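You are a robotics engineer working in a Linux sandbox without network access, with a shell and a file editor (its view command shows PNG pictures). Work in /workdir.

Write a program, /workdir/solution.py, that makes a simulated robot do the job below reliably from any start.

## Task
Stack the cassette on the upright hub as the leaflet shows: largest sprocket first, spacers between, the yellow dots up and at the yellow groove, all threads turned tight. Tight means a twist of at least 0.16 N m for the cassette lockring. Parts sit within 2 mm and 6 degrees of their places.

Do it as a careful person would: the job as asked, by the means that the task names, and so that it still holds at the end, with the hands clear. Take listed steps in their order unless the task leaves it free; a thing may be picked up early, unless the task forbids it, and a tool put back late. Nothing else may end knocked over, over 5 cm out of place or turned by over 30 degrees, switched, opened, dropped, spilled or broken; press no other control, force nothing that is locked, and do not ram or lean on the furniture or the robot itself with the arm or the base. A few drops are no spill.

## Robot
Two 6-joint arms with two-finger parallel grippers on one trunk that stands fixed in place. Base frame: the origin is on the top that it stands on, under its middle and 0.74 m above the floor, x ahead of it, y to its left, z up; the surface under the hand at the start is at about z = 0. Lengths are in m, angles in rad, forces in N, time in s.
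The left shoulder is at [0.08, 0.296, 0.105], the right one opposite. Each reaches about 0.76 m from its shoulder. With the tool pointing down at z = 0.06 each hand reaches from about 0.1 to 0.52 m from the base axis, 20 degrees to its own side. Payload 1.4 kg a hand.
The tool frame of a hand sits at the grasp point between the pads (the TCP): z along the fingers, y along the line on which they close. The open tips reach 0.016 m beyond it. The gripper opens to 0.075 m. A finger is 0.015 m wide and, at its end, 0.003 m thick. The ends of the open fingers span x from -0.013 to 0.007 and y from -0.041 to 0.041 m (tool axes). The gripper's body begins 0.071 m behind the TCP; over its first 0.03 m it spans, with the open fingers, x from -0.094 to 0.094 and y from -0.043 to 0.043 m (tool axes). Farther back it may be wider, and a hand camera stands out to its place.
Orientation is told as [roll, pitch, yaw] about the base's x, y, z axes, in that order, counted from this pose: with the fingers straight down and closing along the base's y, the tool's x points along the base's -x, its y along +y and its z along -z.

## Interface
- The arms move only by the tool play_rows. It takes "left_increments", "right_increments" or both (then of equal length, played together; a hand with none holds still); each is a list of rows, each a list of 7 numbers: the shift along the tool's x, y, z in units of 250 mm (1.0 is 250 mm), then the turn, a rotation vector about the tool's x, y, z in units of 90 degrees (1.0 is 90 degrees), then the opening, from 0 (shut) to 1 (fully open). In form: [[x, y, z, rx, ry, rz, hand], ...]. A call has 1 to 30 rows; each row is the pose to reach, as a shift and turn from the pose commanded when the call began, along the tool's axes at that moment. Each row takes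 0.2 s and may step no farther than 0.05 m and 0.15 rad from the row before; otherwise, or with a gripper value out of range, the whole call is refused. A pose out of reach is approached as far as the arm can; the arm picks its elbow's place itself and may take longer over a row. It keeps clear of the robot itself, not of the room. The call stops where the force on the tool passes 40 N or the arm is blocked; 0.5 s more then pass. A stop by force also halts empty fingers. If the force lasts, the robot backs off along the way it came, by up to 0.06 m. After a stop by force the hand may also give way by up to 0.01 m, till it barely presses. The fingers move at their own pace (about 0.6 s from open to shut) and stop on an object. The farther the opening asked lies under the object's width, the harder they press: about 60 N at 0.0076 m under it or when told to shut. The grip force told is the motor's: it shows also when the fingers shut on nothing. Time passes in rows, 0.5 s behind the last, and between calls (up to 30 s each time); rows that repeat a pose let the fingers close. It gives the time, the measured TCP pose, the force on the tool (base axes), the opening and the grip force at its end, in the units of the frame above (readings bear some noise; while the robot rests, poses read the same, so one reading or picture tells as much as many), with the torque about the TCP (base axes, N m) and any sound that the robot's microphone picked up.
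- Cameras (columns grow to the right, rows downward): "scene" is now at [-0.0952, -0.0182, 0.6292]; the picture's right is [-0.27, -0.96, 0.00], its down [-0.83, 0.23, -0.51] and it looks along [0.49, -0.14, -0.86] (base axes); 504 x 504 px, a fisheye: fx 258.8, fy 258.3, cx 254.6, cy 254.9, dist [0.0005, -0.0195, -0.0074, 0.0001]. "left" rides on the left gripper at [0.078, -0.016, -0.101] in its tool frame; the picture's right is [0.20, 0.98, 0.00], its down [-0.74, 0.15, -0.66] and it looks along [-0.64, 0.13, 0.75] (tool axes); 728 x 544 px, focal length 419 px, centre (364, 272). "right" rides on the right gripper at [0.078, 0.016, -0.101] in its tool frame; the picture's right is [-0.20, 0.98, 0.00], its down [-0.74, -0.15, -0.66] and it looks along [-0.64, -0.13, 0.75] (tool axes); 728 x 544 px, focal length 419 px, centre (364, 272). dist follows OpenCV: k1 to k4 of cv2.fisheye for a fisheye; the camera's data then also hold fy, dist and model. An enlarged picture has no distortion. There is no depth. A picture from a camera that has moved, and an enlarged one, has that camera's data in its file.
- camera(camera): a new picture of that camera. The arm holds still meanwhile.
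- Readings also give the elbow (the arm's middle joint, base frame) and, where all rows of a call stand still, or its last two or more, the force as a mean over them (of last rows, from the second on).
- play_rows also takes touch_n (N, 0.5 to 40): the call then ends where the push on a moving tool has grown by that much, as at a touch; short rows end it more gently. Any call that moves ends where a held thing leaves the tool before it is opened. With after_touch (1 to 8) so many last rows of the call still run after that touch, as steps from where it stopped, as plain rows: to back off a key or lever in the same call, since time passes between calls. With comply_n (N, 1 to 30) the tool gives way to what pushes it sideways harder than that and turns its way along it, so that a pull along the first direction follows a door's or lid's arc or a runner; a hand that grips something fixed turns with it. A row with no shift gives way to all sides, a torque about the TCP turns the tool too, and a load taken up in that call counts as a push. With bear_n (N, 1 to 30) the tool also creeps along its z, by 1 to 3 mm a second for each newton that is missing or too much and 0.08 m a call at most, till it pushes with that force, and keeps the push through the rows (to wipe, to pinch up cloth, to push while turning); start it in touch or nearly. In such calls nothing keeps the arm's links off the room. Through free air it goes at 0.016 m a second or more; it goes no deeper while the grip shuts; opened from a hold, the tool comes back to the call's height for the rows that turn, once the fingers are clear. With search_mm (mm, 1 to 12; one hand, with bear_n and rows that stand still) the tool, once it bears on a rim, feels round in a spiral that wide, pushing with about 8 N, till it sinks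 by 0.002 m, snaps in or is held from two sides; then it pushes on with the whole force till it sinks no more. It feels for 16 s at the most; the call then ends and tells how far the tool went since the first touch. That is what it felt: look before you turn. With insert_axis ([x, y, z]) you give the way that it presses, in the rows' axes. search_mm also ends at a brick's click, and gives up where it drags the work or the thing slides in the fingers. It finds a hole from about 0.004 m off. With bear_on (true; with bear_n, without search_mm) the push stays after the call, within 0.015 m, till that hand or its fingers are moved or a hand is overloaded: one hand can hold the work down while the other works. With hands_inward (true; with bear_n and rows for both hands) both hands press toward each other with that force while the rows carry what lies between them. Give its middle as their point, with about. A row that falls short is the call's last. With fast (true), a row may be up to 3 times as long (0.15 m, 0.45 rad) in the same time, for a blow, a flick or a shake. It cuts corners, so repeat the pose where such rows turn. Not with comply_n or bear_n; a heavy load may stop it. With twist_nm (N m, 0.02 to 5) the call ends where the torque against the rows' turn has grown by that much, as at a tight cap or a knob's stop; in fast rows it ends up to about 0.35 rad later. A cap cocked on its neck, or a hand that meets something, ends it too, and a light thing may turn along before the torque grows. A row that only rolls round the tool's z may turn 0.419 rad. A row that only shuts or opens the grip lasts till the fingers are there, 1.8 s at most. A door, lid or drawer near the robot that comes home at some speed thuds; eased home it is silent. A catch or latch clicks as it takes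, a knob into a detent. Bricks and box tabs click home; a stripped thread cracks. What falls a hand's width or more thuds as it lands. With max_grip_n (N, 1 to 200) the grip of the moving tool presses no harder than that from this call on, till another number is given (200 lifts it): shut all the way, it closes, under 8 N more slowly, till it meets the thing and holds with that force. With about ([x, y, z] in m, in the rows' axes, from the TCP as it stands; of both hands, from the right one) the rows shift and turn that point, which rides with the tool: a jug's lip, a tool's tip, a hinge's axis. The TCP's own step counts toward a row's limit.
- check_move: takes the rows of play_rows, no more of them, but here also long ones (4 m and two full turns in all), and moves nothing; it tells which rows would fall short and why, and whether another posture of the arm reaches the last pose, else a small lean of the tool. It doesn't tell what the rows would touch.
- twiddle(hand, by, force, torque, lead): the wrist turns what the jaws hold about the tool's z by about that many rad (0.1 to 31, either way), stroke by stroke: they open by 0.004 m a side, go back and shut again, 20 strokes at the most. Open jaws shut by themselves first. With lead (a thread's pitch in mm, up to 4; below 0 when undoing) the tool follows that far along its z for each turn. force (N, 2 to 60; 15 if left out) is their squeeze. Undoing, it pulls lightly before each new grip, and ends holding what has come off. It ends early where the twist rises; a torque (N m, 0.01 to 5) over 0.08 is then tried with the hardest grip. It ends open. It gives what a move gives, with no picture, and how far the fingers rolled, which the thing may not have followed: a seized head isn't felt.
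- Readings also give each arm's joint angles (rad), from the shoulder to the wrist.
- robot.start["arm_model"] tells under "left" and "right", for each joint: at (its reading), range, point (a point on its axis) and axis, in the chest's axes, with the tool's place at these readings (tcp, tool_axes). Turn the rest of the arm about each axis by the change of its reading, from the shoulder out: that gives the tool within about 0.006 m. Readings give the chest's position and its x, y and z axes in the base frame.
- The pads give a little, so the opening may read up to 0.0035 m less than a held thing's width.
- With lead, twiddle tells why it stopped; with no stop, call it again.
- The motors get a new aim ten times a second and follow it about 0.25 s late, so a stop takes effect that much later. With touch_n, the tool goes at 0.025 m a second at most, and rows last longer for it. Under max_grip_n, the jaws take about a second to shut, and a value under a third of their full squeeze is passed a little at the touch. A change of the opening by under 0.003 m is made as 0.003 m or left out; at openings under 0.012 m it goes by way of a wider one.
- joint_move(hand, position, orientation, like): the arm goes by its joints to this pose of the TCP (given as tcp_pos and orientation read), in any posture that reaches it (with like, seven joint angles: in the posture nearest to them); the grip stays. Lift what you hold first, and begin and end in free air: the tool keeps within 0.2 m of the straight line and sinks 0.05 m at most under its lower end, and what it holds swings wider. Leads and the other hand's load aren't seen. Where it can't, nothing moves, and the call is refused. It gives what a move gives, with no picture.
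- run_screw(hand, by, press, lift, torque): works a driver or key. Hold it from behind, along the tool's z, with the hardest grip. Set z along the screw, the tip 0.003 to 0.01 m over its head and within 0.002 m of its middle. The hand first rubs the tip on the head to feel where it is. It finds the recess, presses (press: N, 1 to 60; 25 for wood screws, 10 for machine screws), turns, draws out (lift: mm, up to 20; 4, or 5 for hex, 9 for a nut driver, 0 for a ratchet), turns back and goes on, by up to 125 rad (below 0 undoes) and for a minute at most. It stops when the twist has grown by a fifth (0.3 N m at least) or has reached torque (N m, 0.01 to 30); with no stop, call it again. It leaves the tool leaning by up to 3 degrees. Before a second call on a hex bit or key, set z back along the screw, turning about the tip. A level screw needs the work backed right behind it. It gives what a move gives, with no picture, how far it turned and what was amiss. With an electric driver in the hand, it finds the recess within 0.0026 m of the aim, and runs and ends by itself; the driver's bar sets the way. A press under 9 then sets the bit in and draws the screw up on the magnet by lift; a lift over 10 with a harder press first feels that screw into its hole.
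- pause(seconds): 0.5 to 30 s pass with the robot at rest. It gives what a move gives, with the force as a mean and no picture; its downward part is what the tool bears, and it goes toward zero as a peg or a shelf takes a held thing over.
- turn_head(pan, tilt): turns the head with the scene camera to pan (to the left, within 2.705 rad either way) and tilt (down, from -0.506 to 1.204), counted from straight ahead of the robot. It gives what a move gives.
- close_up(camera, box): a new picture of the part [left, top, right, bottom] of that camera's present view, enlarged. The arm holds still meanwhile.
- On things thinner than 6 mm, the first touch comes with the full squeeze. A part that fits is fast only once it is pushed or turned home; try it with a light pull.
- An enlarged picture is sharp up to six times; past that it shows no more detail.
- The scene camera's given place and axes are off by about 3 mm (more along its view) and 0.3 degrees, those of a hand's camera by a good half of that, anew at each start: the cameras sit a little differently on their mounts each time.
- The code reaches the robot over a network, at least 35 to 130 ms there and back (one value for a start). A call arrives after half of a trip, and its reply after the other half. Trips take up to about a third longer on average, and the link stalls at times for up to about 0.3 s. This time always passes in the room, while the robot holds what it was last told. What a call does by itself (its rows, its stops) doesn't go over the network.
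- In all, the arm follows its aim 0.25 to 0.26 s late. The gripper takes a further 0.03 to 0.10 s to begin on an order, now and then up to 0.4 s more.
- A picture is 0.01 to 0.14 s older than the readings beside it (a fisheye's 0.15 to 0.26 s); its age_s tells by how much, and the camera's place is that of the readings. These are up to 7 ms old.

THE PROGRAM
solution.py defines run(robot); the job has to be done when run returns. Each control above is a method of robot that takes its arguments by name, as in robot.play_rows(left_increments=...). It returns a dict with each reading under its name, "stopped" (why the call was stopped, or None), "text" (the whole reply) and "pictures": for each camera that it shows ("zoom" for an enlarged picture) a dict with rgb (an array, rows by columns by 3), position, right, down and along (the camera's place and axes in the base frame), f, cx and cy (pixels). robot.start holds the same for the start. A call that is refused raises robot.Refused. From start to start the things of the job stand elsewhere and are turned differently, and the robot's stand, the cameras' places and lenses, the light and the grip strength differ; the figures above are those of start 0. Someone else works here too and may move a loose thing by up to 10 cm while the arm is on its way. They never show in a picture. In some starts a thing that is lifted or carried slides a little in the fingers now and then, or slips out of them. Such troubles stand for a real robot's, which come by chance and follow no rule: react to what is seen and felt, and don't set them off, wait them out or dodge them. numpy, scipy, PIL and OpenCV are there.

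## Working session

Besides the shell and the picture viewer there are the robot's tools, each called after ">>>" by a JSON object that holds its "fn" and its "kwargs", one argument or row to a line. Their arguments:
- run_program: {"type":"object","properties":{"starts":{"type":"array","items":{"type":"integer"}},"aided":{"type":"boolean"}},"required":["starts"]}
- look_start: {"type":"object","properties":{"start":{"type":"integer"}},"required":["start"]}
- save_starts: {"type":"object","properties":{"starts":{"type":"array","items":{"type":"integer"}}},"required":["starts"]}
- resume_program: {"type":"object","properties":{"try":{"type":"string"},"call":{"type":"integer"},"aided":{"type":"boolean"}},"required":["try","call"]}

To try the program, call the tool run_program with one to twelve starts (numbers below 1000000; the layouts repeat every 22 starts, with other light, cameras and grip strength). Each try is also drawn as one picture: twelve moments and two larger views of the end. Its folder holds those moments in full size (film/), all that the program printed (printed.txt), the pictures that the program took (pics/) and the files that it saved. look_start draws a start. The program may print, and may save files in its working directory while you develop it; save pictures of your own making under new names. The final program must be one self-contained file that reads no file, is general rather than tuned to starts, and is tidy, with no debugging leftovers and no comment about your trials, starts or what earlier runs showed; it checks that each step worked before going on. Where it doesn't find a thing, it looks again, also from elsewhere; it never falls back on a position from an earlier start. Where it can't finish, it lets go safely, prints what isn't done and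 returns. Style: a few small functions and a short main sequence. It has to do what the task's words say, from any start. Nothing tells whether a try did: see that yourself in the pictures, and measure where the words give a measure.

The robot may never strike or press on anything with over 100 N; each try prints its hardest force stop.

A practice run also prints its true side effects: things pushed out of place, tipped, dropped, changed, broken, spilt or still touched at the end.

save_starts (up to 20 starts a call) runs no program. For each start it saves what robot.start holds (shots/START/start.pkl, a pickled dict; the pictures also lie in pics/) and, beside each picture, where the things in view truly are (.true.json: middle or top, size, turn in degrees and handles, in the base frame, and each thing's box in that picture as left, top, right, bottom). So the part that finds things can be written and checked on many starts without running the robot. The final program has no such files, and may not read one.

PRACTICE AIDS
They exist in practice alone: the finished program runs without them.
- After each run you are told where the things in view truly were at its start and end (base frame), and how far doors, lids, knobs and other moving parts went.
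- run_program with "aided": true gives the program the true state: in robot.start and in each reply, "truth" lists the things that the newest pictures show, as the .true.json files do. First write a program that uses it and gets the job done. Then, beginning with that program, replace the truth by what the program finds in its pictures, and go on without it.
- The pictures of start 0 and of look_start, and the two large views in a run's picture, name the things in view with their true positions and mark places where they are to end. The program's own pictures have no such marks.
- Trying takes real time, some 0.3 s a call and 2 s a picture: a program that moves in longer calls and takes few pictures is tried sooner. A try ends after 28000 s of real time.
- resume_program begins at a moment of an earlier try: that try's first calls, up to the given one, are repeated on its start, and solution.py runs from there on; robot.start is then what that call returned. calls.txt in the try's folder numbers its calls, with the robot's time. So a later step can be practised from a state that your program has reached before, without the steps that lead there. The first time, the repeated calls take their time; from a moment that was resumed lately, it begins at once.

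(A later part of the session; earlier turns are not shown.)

```bash
cd /workdir && ls && wc -l src/*.py
```

```text
__pycache__
build.py
dev.py
fake.py
lib0.py
lib1.py
lib2.py
lib3.py
lib4.py
main.py
models.py
pics
runs
see.py
sheet.py
shots
solution.py
src
start0
tmp
vis1.py
  169 src/a_geo.py
  266 src/b_arm.py
  144 src/c_see.py
  212 src/d_models.py
   70 src/e_survey.py
   76 src/f_bench.py
  189 src/g_plan.py
  163 src/h_rack.py
  216 src/i_hub.py
   72 src/j_loose.py
  116 src/k_job.py
 1693 total
```

```bash
cd /workdir && cat src/a_geo.py src/b_arm.py
```

```text
"""Stacks the ten-speed cassette on its hub and turns the lockring tight."""
import contextlib
import itertools

import cv2
import numpy as np
from numpy.linalg import inv, norm
from scipy import ndimage, optimize, signal
from scipy.spatial.transform import Rotation

X, Y, Z = np.eye(3)
RANDOM = np.random.default_rng(0)


class Trouble(Exception):
    """A step did not work."""


class Dropped(Exception):
    """A part has left the hand."""


def retry(times, step, recover):
    """Gives what the step gives; after a trouble it recovers and tries again."""
    for _ in range(times - 1):
        try:
            return step()
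        except Trouble:
            recover()
    return step()


# ---------------------------------------------------------------- poses (4 x 4, also in batches)

def pose(place=(0, 0, 0), axes=np.eye(3)):
    place, axes = np.asarray(place, float), np.asarray(axes)
    T = np.zeros(np.broadcast_shapes(place.shape[:-1], axes.shape[:-2]) + (4, 4))
    T[..., :3, :3], T[..., :3, 3], T[..., 3, 3] = axes, place, 1
    return T


def turn(axis, angle):
    K = np.cross(np.eye(3), axis)
    angle = np.asarray(angle, float)[..., None, None]
    return pose(axes=np.eye(3) + np.sin(angle) * K + (1 - np.cos(angle)) * K @ K)


def twist(v):
    return pose(v[..., :3], Rotation.from_rotvec(v[..., 3:]).as_matrix())


def untwist(T):
    return np.concatenate([T[..., :3, 3], Rotation.from_matrix(T[..., :3, :3]).as_rotvec()], -1)


def moved(T, by):
    return pose(by) @ T


def lifted(T, height):
    return moved(T, np.multiply.outer(height, Z))


def apply(T, points):
    return points @ np.swapaxes(T[..., :3, :3], -1, -2) + T[..., None, :3, 3]


def unit(v):
    return v / (norm(v, axis=-1, keepdims=True) + 1e-12)


def heading(T):
    return np.arctan2(T[1, 0], T[0, 0])


def level(T):
    return pose(T[:3, 3]) @ turn(Z, heading(T)) @ turn(X, np.pi * (T[2, 2] < 0))


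def wrap(angle):
    return (angle + np.pi) % (2 * np.pi) - np.pi


def grid(*values):
    return [v.ravel() for v in np.meshgrid(*values, indexing="ij")]


def line(start, end, step=0.02, angle=0.1):
    """The poses of a straight move, without its start."""
    v = untwist(inv(start) @ end)
    n = int(max(norm(v[:3]) / step, norm(v[3:]) / angle)) + 1
    return start @ twist(np.outer(np.arange(1, n + 1) / n, v))


# ---------------------------------------------------------------- kinematics of an arm

DOWN = pose(axes=np.diag([-1.0, 1, -1]))
FLANGE = pose([0.1663, 0, -0.044]) @ turn(Y, np.pi / 2)
UPPER_ARM, FOREARM, BEND = 0.264, np.hypot(0.245, 0.06), np.arctan2(0.06, 0.245)
LOW = np.array([-2.58, -1.536, 0.35, -1.536, -1.536, -2.059])
HIGH = np.array([2.58, 2.059, 3.054, 1.536, 1.536, 2.059])


def links(base, q):
    """The poses of upper arm, forearm, wrist and tool."""
    upper = pose(base) @ turn(Z, q[..., 0]) @ pose([0.02, 0, 0]) @ turn(Y, q[..., 1])
    fore = upper @ pose([0, 0, UPPER_ARM]) @ turn(Y, q[..., 2] - np.pi / 2)
    wrist = fore @ pose([0.245, 0, 0.06]) @ turn(Y, q[..., 3])
    return upper, fore, wrist, wrist @ pose([0.074, 0, 0]) @ turn(Z, q[..., 4]) @ turn(X, q[..., 5]) @ FLANGE


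def joints(base, T):
    """The joint angles for a tool pose; out of reach they lie beyond the elbow's range."""
    W = T @ inv(FLANGE)
    x, y, z = np.moveaxis(W[..., :3, 3] - base, -1, 0)
    swing = np.arctan2(y, x)
    M = turn(Z, -swing) @ W
    pitch = np.arctan2(-M[..., 2, 0], M[..., 0, 0])
    out, up = np.hypot(x, y) - 0.02 - 0.074 * np.cos(pitch), z + 0.074 * np.sin(pitch)
    elbow = np.arccos(np.clip((out**2 + up**2 - UPPER_ARM**2 - FOREARM**2) / (2 * UPPER_ARM * FOREARM), -1, 1))
    shoulder = np.arctan2(out, up) - np.arctan2(FOREARM * np.sin(elbow), UPPER_ARM + FOREARM * np.cos(elbow))
    return np.stack([swing, shoulder, elbow + BEND, pitch - shoulder - elbow - BEND + np.pi / 2,
                     np.arcsin(np.clip(M[..., 1, 0], -1, 1)), np.arctan2(-M[..., 1, 2], M[..., 1, 1])], -1)


class Solid:
    """An obstacle: a box with the given half sizes, rounded about its z by radius."""

    def __init__(self, place, half, radius=0.0):
        self.inverse, self.half, self.radius = inv(place), np.array(half), radius

    def gap(self, balls):
        d = abs(apply(self.inverse, balls[..., :3])) - self.half
        side = np.hypot(np.maximum(d[..., 0], 0), np.maximum(d[..., 1], 0)) - self.radius
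        return (np.hypot(np.maximum(side, 0), np.maximum(d[..., 2], 0)) - balls[..., 3]).min(-1)


def post(place, radius, bottom, top):
    return Solid(pose([place[0], place[1], (bottom + top) / 2]), [0, 0, (top - bottom) / 2], radius)


def carried(T, balls):
    centres = apply(T, balls[:, :3])
    return np.concatenate([centres, np.broadcast_to(balls[:, 3:], centres.shape[:-1] + (1,))], -1)


def gap_between(a, b):
    gaps = [(norm(a[..., :3] - ball[..., None, :3], axis=-1) - a[..., 3] - ball[..., 3:]).min(-1)
            for ball in np.moveaxis(b, -2, 0)]
    return np.min(gaps, 0)


# Balls (x, y, z, radius) that cover the links.
UPPER_BALLS = np.array([(0, 0, z, r) for z, r in ((0, 0.036), (0.041, 0.036), (0.1, 0.028), (0.15, 0.03), (0.21, 0.032), (0.264, 0.042))])
FORE_BALLS = np.array([(x, 0, 0.06, 0.038) for x in (0.03, 0.085, 0.14, 0.19, 0.245)])
WRIST_BALLS = np.array([(0.04, 0, 0.02, 0.042), (0.074, 0, 0.065, 0.042)])
HAND_BALLS = np.array([(-0.044, 0, z, 0.032) for z in (-0.125, -0.165)]
                      + [(x, y, -0.083, 0.026) for x in (-0.075, -0.043, -0.011) for y in (-0.026, 0.026)])


def camera_balls(side):
    return np.array([(0.085, -0.016 * side, -0.112, 0.026), (0.035, -0.008 * side, -0.113, 0.016)])


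def finger_balls(width):
    """From the roots to the two tips."""
    plate = ((-0.081, -0.063, 0.016), (-0.042, -0.055, 0.015), (-0.005, -0.055, 0.0185), (-0.028, -0.027, 0.009),
             (-0.004, -0.024, 0.009), (-0.008, -0.005, 0.007), (0.001, 0.009, 0.005))
    return np.array([(x, s * (width / 2 + r - 0.003), z, r) for x, z, r in plate for s in (1, -1)])


# ---------------------------------------------------------------- an arm

FULL_OPENING = 0.075
ROW_UNITS = np.repeat([0.25, np.pi / 2], 3)
ERROR_SPREAD = np.r_[np.radians([1, 0.4, 0.4, 1, 1, 5]), 0.01, 0.01, 0.01]
PARKED = {"left": (1.8, -0.3, 1.5, 0.5, 0, 0), "right": (-2.0, 0.2, 1.1, 0.6, 0, 0)}
WRIST_SLACK = np.array([0, 0, 0, 0.06, 0, 0])
TRUNK = Solid(pose(0.035 * X) @ turn(Y, -0.37), [0, 0, 0.7], 0.034)
OUT_OF_SIGHT = (-2.45, 1.0, 0.6, -1.0, 0, 0)
SHOULDER_BALLS, FINGER_BALLS = 2, len(finger_balls(0))


class Arm:
    """Takes and gives true poses: the readings are corrected by joint offsets and a shift of the base."""

    def __init__(self, robot, hand, obstacles):
        self.robot, self.hand, self.obstacles = robot, hand, obstacles
        self.side = 1 if hand == "left" else -1
        self.base = np.array([0.06, 0.3 * self.side, 0.105])
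        self.error = np.zeros(9)
        self.reply = robot.start
        self.told = self.reading
        self.opening = min(self.width, FULL_OPENING)
        self.part, self.hold, self.span, self.way_back = None, np.eye(4), 0.0, None
        self.other, self.barred = None, []
        self.picture = robot.camera(camera=hand)["pictures"][hand]
        view, model = View(self.picture), finger_model(self.width)
        fingers = view.fit(model, view.slide(model, self.reading, 0.005), [0.002, 0.002, 0.002, 0.0001, 0.0001, 0.003])
        off = (inv(self.reading) @ fingers.place)[:3, 3] if fingers.share > 0.5 else np.zeros(3)
        self.mount = pose(-off) @ inv(self.reading) @ camera_pose(self.picture)

    @property
    def reading(self):
        axes = Rotation.from_euler("xyz", self.reply[self.hand + "_orientation"]).as_matrix()
        return pose(self.reply[self.hand + "_tcp_pos"], axes) @ DOWN

    @property
    def width(self):
        return self.reply[self.hand + "_gripper_width"]

    @property
    def tool(self):
        return self.corrected(self.reading)

    @property
    def aim(self):
        return self.corrected(self.told)

    @property
    def held(self):
        """The pose of the part in the hand; hold is the tool's pose in that part's frame."""
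        return self.tool @ inv(self.hold)

    @property
    def lag(self):
        return self.aim @ inv(self.tool)

    def forward(self, q):
        return links(self.base + self.error[6:], q + self.error[:6])[-1]

    def inverse(self, T):
        return joints(self.base + self.error[6:], T) - self.error[:6]

    def corrected(self, reading):
        return self.forward(joints(self.base, reading))

    def balls(self, q, width, error):
        """The balls round upper arm, forearm with wrist, camera, and hand with fingers."""
        upper, fore, wrist, tool = links(self.base + error[6:], q + error[:6])
        return (carried(upper, UPPER_BALLS), np.concatenate([carried(fore, FORE_BALLS), carried(wrist, WRIST_BALLS)], -2),
                carried(tool, camera_balls(self.side)), carried(tool, np.r_[HAND_BALLS, finger_balls(width)]))

    def body(self):
        return np.concatenate(self.balls(self.inverse(self.tool), max(self.width, self.opening), self.error))

    def load(self, q):
        """The balls round the held part, if there is one."""
        return [carried(self.forward(q) @ inv(self.hold), self.part.balls())] if self.part else []

    def room_to_robot(self, q, width, load):
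        """The robot keeps clear of itself by its readings, so the arm's errors don't count here."""
        upper, fore, camera, grip = self.balls(q, width, 0 * self.error)
        grip = np.concatenate([grip, *load], -2)
        plate, whole = Solid(pose(self.base * (1, 1, 0)), [0.034, 0.093, 0.049]), np.concatenate([upper, fore, camera, grip], -2)
        gaps = [TRUNK.gap(whole), post(self.other.base, 0.06, 0, 0.14).gap(whole), norm(fore[:, -1, :2] - self.base[:2], axis=-1) - 0.08]
        for balls, margin in ((camera, 0.002), (grip, 0.011)):
            gaps += [plate.gap(balls) - margin, gap_between(balls, upper) - margin]
        return np.min(gaps, 0)

    def room(self, q, width=None, near=()):
        """The least distance to anything, with 0.1 rad to a joint's end counting as 0.02 m.

        The fingers may touch the obstacles that are named in near."""
        q, width = np.asarray(q), width or max(self.width, self.opening)
        play = np.minimum(q - LOW, HIGH - q).min(-1)
        inside = np.minimum(q - LOW, HIGH + WRIST_SLACK - q).min(-1) > 0
        room = np.where(inside, 0.005 + np.maximum(0.15 * play, 0.05 * play), -0.01)
        if not inside.any():
            return room
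        q = q[inside]
        load = [] if near else self.load(q)
        whole = np.concatenate([*self.balls(q, width, self.error), *load], -2)[:, SHOULDER_BALLS:]
        spare_reach = (UPPER_ARM + FOREARM) / 8 * (q[:, 2] - BEND) ** 2
        gaps = [room[inside], spare_reach, self.room_to_robot(q, width, load)]
        gaps += [0.06 * norm(q - barred, axis=-1) for barred in self.barred]
        gaps += [solid.gap(whole[:, :-FINGER_BALLS] if name in near else whole) for name, solid in self.obstacles()]
        if not near:
            other = np.concatenate([self.other.body(), *self.other.load(self.other.inverse(self.other.tool))])
            gaps.append(gap_between(whole, other) - 0.015)
        room[inside] = np.min(gaps, 0)
        return room

    def reachable(self, poses):
        """The joint angles for the poses; where the wrist can't bend that far, the tool leans outward."""
        for _ in range(6):
            q = self.inverse(poses)
            excess = np.maximum(q[:, 3] - HIGH[3] + 0.004, 0)
            poses = pose(poses[:, :3, 3]) @ twist(np.c_[0 * q[:, :3], polar(excess / 2, q[:, 0] - np.pi / 2)]) @ pose(axes=poses[:, :3, :3])
        return q

    def rows(self, poses, opening):
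        steps = untwist(inv(self.told) @ poses) / ROW_UNITS
        return {self.hand + "_increments": [[*map(float, step), float(opening / FULL_OPENING)] for step in steps]}

    def play(self, poses, opening=None, **options):
        """Moves through the poses; gives the reason if it ended early."""
        self.opening = self.opening if opening is None else opening
        poses = links(self.base, self.reachable(np.array([*line(self.aim, poses[0], 0.048, 0.145)[:-1], *poses])))[-1]
        for i in range(0, len(poses), 30):
            try:
                self.reply = self.robot.play_rows(**self.rows(poses[i:i + 30], self.opening), **options)
            except self.robot.Refused:
                return "refused"
            self.told = poses[i:i + 30][-1]
            reason = self.reply["stopped"] or "out of reach" * ("out of reach" in self.reply["text"])
            if reason:
                self.aim_anew()
                return reason
        return ""

    def aim_anew(self):
        """After a call that ended early, the commanded pose is set to the measured one."""
        self.told = self.reading
        if "now the measured" not in self.reply["text"]:
            with contextlib.suppress(self.robot.Refused):
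                self.reply = self.robot.joint_move(hand=self.hand, position=self.reply[self.hand + "_tcp_pos"],
                                                   orientation=self.reply[self.hand + "_orientation"])

    def follow(self, poses, opening=None, **options):
        reason = self.play(poses, opening, **options)
        if self.part and self.width < max(self.span - 0.005, 0.0003):
            self.part = None
            raise Dropped
        if reason:
            self.barred.append(self.inverse(self.tool))
            raise Trouble(f"the {self.hand} arm was held up")

    def move(self, T, step=0.02, opening=None, rest=0):
        self.follow([*line(self.aim, T, step)] + [T] * rest, opening)

    def grip(self, opening, **options):
        self.follow([self.aim] * 2, opening, **options)

    def take(self, part, hold, way):
        """Notes the part that the tool has taken out by that way."""
        self.part, self.hold, self.span, self.way_back = part, hold, self.width, way[::-1] @ inv(hold)

    def relax(self):
        """Aims at where the tool is, so that it stops pushing."""
        self.move(self.tool)

    def settle(self, T, across=0.001, height=0.0006):
        """Aims beyond T by what the soft joints fall short of it; since they stick and slip, that may take some tries."""
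        for _ in range(8):
            miss = untwist(inv(self.tool) @ T)
            if (abs(T - self.tool)[:3, 3] < (across, across, height)).all() and norm(miss[3:]) < 0.015:
                return
            if norm((self.tool - self.aim)[:3, 3] / (0.013, 0.013, 0.022)) > 1:
                raise Trouble(f"the {self.hand} hand touches something")
            self.move(self.aim @ twist(0.8 * miss), 0.01)

    def clear_ways(self, starts, ends, tight):
        """Which straight ways in joint space keep their distance; near the tight places less of it will do."""
        clear = np.ones(len(starts), bool)
        for parts in ((0.25, 0.5, 0.75, 1), np.arange(1, 32, 2) / 32, np.arange(1, 64, 2) / 64):
            q = starts[clear, None] + (ends - starts)[clear, None] * np.array(parts)[:, None]
            need = np.min([room - 0.003 + 0.04 * norm(q - place, axis=-1) for place, room in tight], 0)
            clear[clear] = (self.room(q) > np.minimum(0.018, need)).all(-1)
            if not clear.any():
                break
        return clear

    def route(self, start, goal):
        """Grows ways from both ends till two of them can be joined."""
        tight, trees = [(end, self.room(end)) for end in (start, goal)], ([[start]], [[goal]])
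        tried = np.zeros((0, 0), bool)
        for _ in range(40):
            tips = [np.array([way[-1] for way in tree]) for tree in trees]
            lengths = [np.array([norm(np.diff(way, axis=0), axis=1).sum() for way in tree]) for tree in trees]
            cost = np.add.outer(*lengths) + norm(tips[0][:, None] - tips[1], axis=-1)
            tried = np.pad(tried, [(0, now - before) for now, before in zip(cost.shape, tried.shape)])
            cost = np.where(tried, np.inf, cost * RANDOM.uniform(1, 1.3, cost.shape))
            i, j = np.unravel_index(np.argsort(cost, None)[:80], cost.shape)
            tried[i, j] = True
            for k in np.flatnonzero(self.clear_ways(tips[0][i], tips[1][j], tight)):
                return trees[0][i[k]] + trees[1][j[k]][::-1]
            for tree, own, far in zip(trees, tips, (goal, start)):
                parents, spread = RANDOM.integers(len(tree), size=60), RANDOM.uniform(0.1, 0.7, (60, 1))
                vias = own[parents] + RANDOM.uniform(0, 0.4, (60, 1)) * (far - own[parents])
                vias += spread * (RANDOM.normal(size=(60, 6)) - [0, 0.7, 0, 0, 0, 0])
                tree += [tree[parents[k]] + [vias[k]] for k in np.flatnonzero(self.clear_ways(own[parents], vias, tight))]
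        raise Trouble(f"the {self.hand} arm finds no free way")

    def travel(self, T, opening=None):
        """Goes to T round the obstacles."""
        self.opening = self.opening if opening is None else opening
        way = self.route(self.inverse(self.aim), self.inverse(T))
        poses = []
        for a, b in zip(way, way[1:]):
            if norm(b - a) > 1e-6:
                fine = self.forward(np.linspace(a, b, 101))
                steps = untwist(inv(fine[:-1]) @ fine[1:])
                rows = np.maximum(norm(steps[:, :3], axis=1) / 0.046, norm(steps[:, 3:], axis=1) / 0.14).max() * 100
                poses += [*self.forward(np.linspace(a, b, int(rows) + 2)[1:]), self.forward(b)]
        self.follow(poses or [T])

    def rise(self):
        """Takes the fingers straight up, leaning the hand outward so that the wrist can follow."""
        T, parts = self.aim, np.arange(1, 9) / 8
        across = turn(Z, self.inverse(T)[0])[:3, 1]
        self.follow(pose(T[:3, 3] + np.outer(parts, 0.16 * Z)) @ turn(across, -0.8 * parts) @ pose(axes=T[:3, :3]))

    def park(self, posture=None):
        parked = np.array(posture or PARKED[self.hand])
        if self.inverse(self.aim)[0] * self.side < abs(parked[0]) - 0.2:
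            self.travel(self.forward(parked))

    def look(self, point=None, size=None):
        """A picture from the hand's camera, enlarged to a square of that size round the point."""
        if point is None:
            picture = self.robot.camera(camera=self.hand)["pictures"][self.hand]
        else:
            picture = enlarge(self.robot, self.hand, self.picture, self.tool @ self.mount, point, size)
        axes = self.reading[:3, :3].T @ camera_pose(picture)[:3, :3]
        return View(picture, self.tool @ pose(self.mount[:3, 3], axes))

    def vantage(self, point, toward, distance, spread=0.2, near=None):
        """A free tool pose from which the camera sees the point between the fingers, from about the direction toward."""
        n = 6000
        away = unit(unit(toward) + RANDOM.normal(0, spread, (n, 3)))
        far = distance * RANDOM.uniform(0.85, 1.5, n)
        aside = turn(Y, RANDOM.uniform(-0.08, 0.08, n)) @ turn(X, RANDOM.uniform(-0.32, -0.18, n))
        across = unit(np.cross(away, RANDOM.normal(size=(n, 3))))
        cameras = pose(point + away * far[:, None], np.stack([across, np.cross(across, away), -away], -1)) @ aside
        tools = cameras @ inv(self.mount)
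        q = self.inverse(tools)
        room = self.room(q)
        near = self.inverse(self.aim if near is None else near)
        cost = norm(away - unit(toward), axis=1) + 0.5 * far / distance + 0.15 * norm(q - near, axis=1)
        sight = np.r_[point, 0] + np.c_[away * far[:, None], np.zeros(n)][:, None] * np.linspace(0.15, 1, 8)[:, None]
        cost += 40 * np.maximum(0.04 - room, 0) + 30 * np.maximum(0.05 - gap_between(sight, self.other.body()[:-FINGER_BALLS]), 0)
        if room[cost.argmin()] < 0.015:
            raise Trouble(f"the {self.hand} camera can't get there")
        return tools[cost.argmin()]
```

```bash
cd /workdir && cat src/c_see.py src/d_models.py
```

```text
# ---------------------------------------------------------------- fitting edge models to pictures

TINTS = {"light": [[0.33, 0.34, 0.33]], "dark": [[-0.33, -0.34, -0.33]], "yellow": [[0.5, 0.5, -1]],
         "dot": [[0, 0.7, -0.7]], "blue": [[-1, 0, 1]], "red": [[1, -1, 0]], "any": 0.7 * np.eye(3)}


def camera_pose(picture):
    u, _, v = np.linalg.svd(np.c_[picture["right"], picture["down"], picture["along"]])
    return pose(picture["position"], u @ v)


def pixels(picture, points):
    """Where points, given in the camera's axes, show in a picture."""
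    xy = points[..., :2] / np.maximum(points[..., 2:], 1e-3)
    if "dist" in picture:
        r = norm(xy, axis=-1, keepdims=True) + 1e-9
        xy = xy / r * np.arctan(r) * np.polyval([*picture["dist"][::-1], 1], np.arctan(r) ** 2)
    focal, centre = np.float32([[picture["f"], picture.get("fy", picture["f"])], [picture["cx"], picture["cy"]]])
    return xy * focal + centre - 0.5


def enlarge(robot, camera, picture, place, point, size):
    seen = apply(inv(place), np.array([point]))[0]
    shape = np.array(picture["rgb"].shape[1::-1], float)
    half = min(picture["f"] * size / norm(seen) / shape[1], 1) * shape / 2
    middle = np.clip(pixels(picture, seen) + 0.5, half, shape - half)
    box = [float(v) for v in (*(middle - half), *(middle + half))]
    return robot.close_up(camera=camera, box=box)["pictures"]["zoom"]


def sample(image, spots):
    spots = spots.astype(np.float32)
    values = cv2.remap(image, spots[..., 0], spots[..., 1], cv2.INTER_LINEAR, borderMode=cv2.BORDER_REPLICATE)
    return values.reshape(*spots.shape[:2], -1)


class View:
    """A picture and the pose of its camera."""

    def __init__(self, picture, place=None):
        self.picture, self.place = picture, camera_pose(picture) if place is None else place
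        self.smooth = cv2.GaussianBlur(picture["rgb"].astype(np.float32), (0, 0), 0.8) / 255
        self.tints = {}

    def tint(self, name):
        """The dots may lie in shadow, so their tint doesn't go by brightness."""
        if name not in self.tints:
            shades = self.smooth / (self.smooth.sum(-1, keepdims=True) + 0.1) if name == "dot" else self.smooth
            self.tints[name] = shades @ np.float32(TINTS[name]).T
        return self.tints[name]

    def pixels(self, points):
        return pixels(self.picture, apply(inv(self.place), points))

    def shows(self, spots):
        return ((spots > 2) & (spots < np.array(self.smooth.shape[1::-1]) - 3)).all(-1)

    def scale(self, T):
        return self.picture["f"] / norm(T[:3, 3] - self.place[:3, 3])

    def at_height(self, T, height):
        """T, shifted along the line of sight to that height."""
        sight = T[:3, 3] - self.place[:3, 3]
        return moved(T, sight * (height - T[2, 3]) / sight[2])

    def outline(self, edges, T):
        """The edge points that count from here, their pixels and their outward normals in the picture."""
        points, along, out = edges((inv(T) @ self.place)[:3, 3])
        spots, ahead, outside = (self.pixels(apply(T, points + 1e-4 * step)) for step in (0, along, out))
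        normals = unit(ahead - spots)[:, ::-1] * [-1, 1]
        return points, spots, normals * np.sign(((outside - spots) * normals).sum(1))[:, None]

    def contrast(self, name, spots, across):
        step = sample(self.tint(name), spots - across) - sample(self.tint(name), spots + across)
        return (norm(step, axis=-1) if name == "any" else step[..., 0]) * self.shows(spots)

    def ranked(self, model, T, poses, blur):
        """The poses near T, in the order of how well the model's edges lie on edges in the picture."""
        score = 0
        for name, edges in model:
            points, _, normals = self.outline(edges, T)
            if len(points):
                spots = pixels(self.picture, apply(np.float32(inv(self.place) @ poses), np.float32(points)))
                score += np.clip(self.contrast(name, spots, normals * max(1.5, blur * self.scale(T))), -0.05, 0.12).sum(1)
        return poses[np.argsort(-score)]

    def slide(self, model, T, reach):
        """Shifts T across the line of sight to where the model matches best."""
        shifts = np.stack(grid(*[np.linspace(-reach, reach, 41)] * 2), -1)
        return self.ranked(model, T, moved(T, shifts[norm(shifts, axis=1) <= reach] @ self.place[:3, :2].T), reach / 20)[0]

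    def search(self, mark, model, T, spread):
        """Of many poses that keep the mark where it shows at T, the one that matches best."""
        sight, starts = unit(T[:3, 3] - self.place[:3, 3]), T[None]
        for size, pinned in ((1, mark), (0.3, model)):
            pivots = pose(RANDOM.choice(self.outline(pinned[0][1], T)[0], 1500))
            depths = size * RANDOM.normal(size=1500) / norm(sight @ T[:3, :3] / spread[:3])
            turns = twist(RANDOM.normal(size=(1500, 6)) * np.r_[0.0003, 0.0003, 0.0003, size * np.array(spread[3:])])
            tries = moved(RANDOM.choice(starts, 1500) @ pivots, np.outer(depths, sight)) @ turns @ inv(pivots)
            starts = self.ranked(model, T, tries, 0.0007)[:30]
        return starts[0]

    def find(self, mark, model, guess, reach, spread):
        """Finds a mark of the model within reach of the guess, then the pose round it that fits best."""
        T = self.slide(mark, guess, reach)
        return max((self.fit(model, self.search(mark, model, T, spread), spread, T) for _ in range(4)), key=lambda fit: fit.share)

    def probe(self, name, edges, T, reach):
        """For each edge point: how far off the picture's edge lies, how that changes with T, a weight and a tolerance."""
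        points, spots, normals = self.outline(edges, T)
        if not len(points):
            return np.zeros(0), np.zeros((0, 6)), np.zeros(0), np.zeros(0)
        rates = np.stack([((self.pixels(apply(T, points + 1e-4 * e)) - spots) * normals).sum(1) for e in (X, Y, Z)], 1) * 1e4
        span = int(max(3, reach * self.scale(T)))
        steps = np.arange(-span, span + 1)
        slope = self.contrast(name, spots[:, None] + normals[:, None] * steps[:, None], normals[:, None]) / 2
        best = np.argmax(slope * (1 - 0.5 * (steps / span) ** 2), 1)
        inner = np.clip(best, 1, 2 * span - 1)
        a, b, c = (slope[np.arange(len(best)), inner + i] for i in (-1, 0, 1))
        off = steps[inner] + np.clip((a - c) / (2 * (a - 2 * b + c) - 1e-9), -1, 1)
        weight = ((best == inner) & (b > 0.008)) * np.minimum(b / 0.03, 1)
        return off, np.c_[rates, np.cross(points, rates)], weight, np.full(len(off), max(1, span / 4))

    def fit(self, model, T, spread, guess=None):
        """The pose near T at which the model fits, within about spread (m and rad, in its own axes) of the guess."""
        guess, prior = T if guess is None else guess, np.diag(1 / np.square(spread))
        for reach in np.repeat((0.002, 0.0012, 0.0007, 0.0004), 2):
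            off, rates, weight, tolerance = map(np.concatenate, zip(*[self.probe(*part, T, reach) for part in model]))
            change, pull = np.zeros(6), prior @ untwist(inv(guess) @ T)
            for _ in range(5):
                trust = weight / (1 + ((off - rates @ change) / tolerance) ** 2) ** 2 / tolerance**2
                firmness = rates.T @ (rates * trust[:, None]) + prior
                change = np.linalg.solve(firmness, rates.T @ (trust * off) - pull)
            T = T @ twist(change)
        return Fit(T, np.mean((weight > 0) & (abs(off - rates @ change) < 1)), firmness)


class Fit:
    """A fitted pose, the share of the model's edges that lie on edges in the picture, and the pose's firmness."""

    def __init__(self, place, share, firmness):
        self.place, self.share, self.firmness = place, share, firmness


# ---------------------------------------------------------------- the things' shapes
# A model lists (tint, edges); edges(eye) gives points, directions and normals that point away from the tint.

TEETH = (36, 32, 28, 24, 21, 18, 16, 14, 12, 11)
PLATE, SPACER, COLLAR = 0.0016, 0.00235, 0.0018
SHOULDER, HUB_HEIGHT = -0.0376, 0.162
SLOT_PITCH, RACK_FLOOR = 0.0383, 0.012
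RACK_HALF, BOARD_HALF = (0.13, 0.065), (0.115, 0.175)
# Places on the board, from its middle: x points from the sprockets' row to the spacers.
SPROCKET_PEGS = {14: (-0.071, 0.132, 0.025), 12: (-0.071, 0.042, 0.025), 11: (-0.071, -0.043, 0.025)}
LOCKRING_PEG = (-0.071, -0.128, 0.028)
SPACER_PEGS = [(0.011, 0.108 - 0.072 * i, 0.0272) for i in range(4)] + [(0.081, 0.144 - 0.072 * i, 0.0272) for i in range(5)]


def tip_radius(teeth):
    return 0.00635 / np.sin(np.pi / teeth) + 0.0019


def polar(radius, angle):
    return np.stack([radius * np.cos(angle), radius * np.sin(angle), 0 * angle], -1)


def circle(radius, count, inward=False):
    out = polar(1, np.arange(count) * 2 * np.pi / count)
    return radius * out, -out if inward else out


def polygon(corners):
    points, along, _ = lines([(a, b, Z) for a, b in zip(corners, np.roll(corners, -1, 0))], 0.0015)(None)
    return points, np.cross(along, Z)


def toothed_rim(teeth):
    tip, corners = tip_radius(teeth), []
    for angle in np.pi / 2 + np.arange(teeth) * 2 * np.pi / teeth:
        corners += [*apply(turn(Z, angle), np.array([(tip, -0.00165, 0), (tip, 0.00165, 0)]))]
        gullet = (tip - 0.0019) * X + polar(0.00395, np.radians(np.linspace(242, 118, 7)))
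        corners += [*apply(turn(Z, angle + np.pi / teeth), gullet)]
    return polygon(corners)


def splined_bore():
    angles = np.radians(np.add.outer(40 * np.arange(9), (-4, 4, 16, 24))).ravel()
    return polar(np.tile((0.0165, 0.0165, 0.0176, 0.0176), 9), angles), polar(-1, angles)


def lines(segments, step=0.001):
    rows = []
    for a, b, out in np.array(segments, float).reshape(-1, 3, 3):
        count = max(1, int(norm(b - a) / step))
        rows += [(a + (b - a) * (i + 0.5) / count, unit(b - a), out) for i in range(count)]
    edges = tuple(np.array(rows).reshape(-1, 3, 3).swapaxes(0, 1))
    return lambda eye: edges


def wall(loop, top, bottom, hide=False):
    """The outline of an upright wall along a loop; with hide, only where it faces away from the eye."""
    points, out = loop

    def edges(eye):
        facing = ((eye - points) * out).sum(1) > 0
        heights = np.where(facing == (eye[2] > top), bottom, top)
        keep = ~(facing & hide)
        return (points + np.outer(heights, Z))[keep], np.cross(Z, out)[keep], out[keep]
    return edges


def plate(loop, half):
    """The edges of a plate's face, and those of its other face where they show."""
    points, out = loop

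    def edges(eye):
        facing, face = ((eye - points) * out).sum(1) > 0, np.sign(eye[2]) * half * Z
        normals = np.r_[out, out[facing]]
        return np.r_[points + face, points[facing] - face], np.cross(Z, normals), normals
    return edges


def bevelled(loop, height, bevel):
    points, out = loop

    def edges(eye):
        beyond = ((eye - points) * out).sum(1) < height - eye[2]
        return points + height * Z - bevel * np.where(beyond[:, None], out, Z), np.cross(Z, out), out
    return edges


def placed(model, T):
    def move(edges):
        def moved_edges(eye):
            points, along, out = edges(apply(inv(T), eye[None])[0])
            return apply(T, points), along @ T[:3, :3].T, out @ T[:3, :3].T
        return moved_edges
    return [(name, move(edges)) for name, edges in model]


def beside_hub(model, top):
    """Without the edges that the hub hides, which stands that far out of the part."""
    def trimmed(edges):
        def shown_edges(eye):
            points, along, out = edges(eye)
            sight = points[:, None] + (eye - points)[:, None] * np.linspace(0.2, 1, 5)[:, None] * top / eye[2]
            keep = norm(sight[..., :2], axis=-1).min(1) > 0.0178
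            return points[keep], along[keep], out[keep]
        return shown_edges
    return [(name, trimmed(edges)) for name, edges in model] if top > 0.002 else model


def sprocket_model(teeth, up=np.zeros(3)):
    """x points to the yellow dot, z out of the dot's face. Standing in the rack, only the side that is up shows."""
    def shown(points, out, outside=0.0):
        keep = (points @ up > -0.01) & (norm(points, axis=1) > outside)
        return points[keep], out[keep]

    if teeth == 11:
        edges = [plate(shown(*toothed_rim(teeth), 0.021), PLATE / 2), wall(splined_bore(), COLLAR, COLLAR),
                 wall(circle(0.0203, 50), COLLAR, COLLAR)]
    else:
        edges = [plate(shown(*loop), PLATE / 2) for loop in (toothed_rim(teeth), splined_bore())]
    return [("any", outline) for outline in edges] + dot_model(teeth)


def dot_place(teeth):
    return pose({11: (0.0187, 0, COLLAR), 12: (0.0193, 0, PLATE / 2)}.get(teeth, (0.0205, 0, PLATE / 2)))


def dot_model(teeth):
    return placed([("dot", wall(circle({11: 0.0015, 12: 0.0017}.get(teeth, 0.00225), 16), 0, 0))], dot_place(teeth))


def spacer_model():
    return [("blue", wall(circle(0.0205, 90), SPACER / 2, -SPACER / 2)),
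            ("blue", wall(circle(0.0178, 70, True), SPACER / 2, -SPACER / 2, True))]


def lockring_model():
    """Its frame lies in the middle of its knurled head."""
    knurl = polygon(polar(np.tile((0.02, 0.0192), 48), np.arange(96) * np.pi / 48))
    return [("red", wall(knurl, 0.002, -0.002)), ("red", wall(circle(0.0115, 60, True), 0.0017, -0.002, True))]


def cap_model():
    """The hub's frame lies in the middle of its top, with x toward the yellow groove."""
    return [("light", bevelled(circle(0.00955, 60), -0.001, 0.00047)),
            ("light", bevelled(circle(0.00595, 40, True), -0.001, 0.00047))]


def hub_model(bare=0.036):
    """The hub's top and that much of its splines."""
    def flanks(eye):
        out = polar(1, np.arctan2(eye[1], eye[0]) + np.arccos(0.01722 / norm(eye[:2])) * np.array([1, -1]))
        return lines([(0.01722 * u - 0.004 * Z, 0.01722 * u - min(bare, 0.02) * Z, u) for u in out])(eye)

    def rim(eye):
        points, along, out = wall(circle(0.01497, 80, True), 0, 0)(eye)
        far = ((eye - points) * out).sum(1) > 0
        return points[far], along[far], out[far]

    def groove(eye):
        sides = [s for s in (1, -1) if s * eye[1] < 0.4 * norm(eye[:2])]
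        return lines([((0.01605, s * 0.00262, -0.001), (0.01605, s * 0.00262, 0.002 - bare), s * Y) for s in sides])(eye)

    return cap_model() + [("light", rim)] + [("yellow", groove), ("any", flanks)] * (bare > 0.008)


def finger_model(width):
    segments = []
    for s in (1, -1):
        y = s * width / 2
        segments += [((0.006, y + s * 0.00276, 0.013), (0.006, y + s * 0.0058, -0.004), s * Y),
                     ((-0.00537, y, 0.0149), (-0.01793, y, 0.001), Z - X), ((0.002, y, 0.01492), (-0.006, y, 0.01492), Z)]
        segments += [((0.006, y + s * 0.0003, 0.0142), (0.006, y + s * 0.0024, 0.0142), Z)] * 3
    return [("dark", lines(segments, 0.0007))]


class Part:
    """A sprocket, a spacer or the lockring.

    seat is the height of its middle in the hub's frame once it is stacked, peg its place on the board (the large
    sprockets have none), loose its pose if it has gone astray, and span the width of a grip on its edges."""

    def __init__(self, name, model, radius, seat, teeth=0, peg=None):
        self.name, self.model, self.radius, self.seat, self.teeth = name, model, radius, seat, teeth
        self.mark, self.rim = (dot_model(teeth), model[:1]) if teeth else (model, model)
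        self.peg = None if peg is None else pose(peg) @ turn(Z, np.pi * (teeth > 0))
        self.span = radius - 0.017 if peg is None else 2 * radius
        self.threaded, self.rolled, self.loose = seat > 0, 0.0, None

    def fits(self, width):
        """Whether fingers that read this width hold the part by its edges."""
        return abs(width + 0.0012 - self.span) < 0.003

    def disc(self, T):
        return Solid(T, [0, 0, PLATE / 2], self.radius)

    def balls(self):
        rings = np.arange(self.radius - 0.007, 0.01, -0.022)
        return np.array([(*point, 0.01) for r in rings for point in circle(r, int(r / 0.0035) + 2)[0]])


def cassette():
    """The parts in the order in which they go on the hub."""
    parts = []
    for i, teeth in enumerate(TEETH):
        bottom = SHOULDER + i * (PLATE + SPACER)
        if i:
            parts.append(Part(f"spacer {i}", spacer_model(), 0.0205, bottom - SPACER / 2, peg=SPACER_PEGS[i - 1]))
        parts.append(Part(f"the {teeth} tooth sprocket", sprocket_model(teeth), tip_radius(teeth), bottom + PLATE / 2,
                          teeth, SPROCKET_PEGS.get(teeth)))
    return parts + [Part("the lockring", lockring_model(), 0.02, 0.004, peg=LOCKRING_PEG)]
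```

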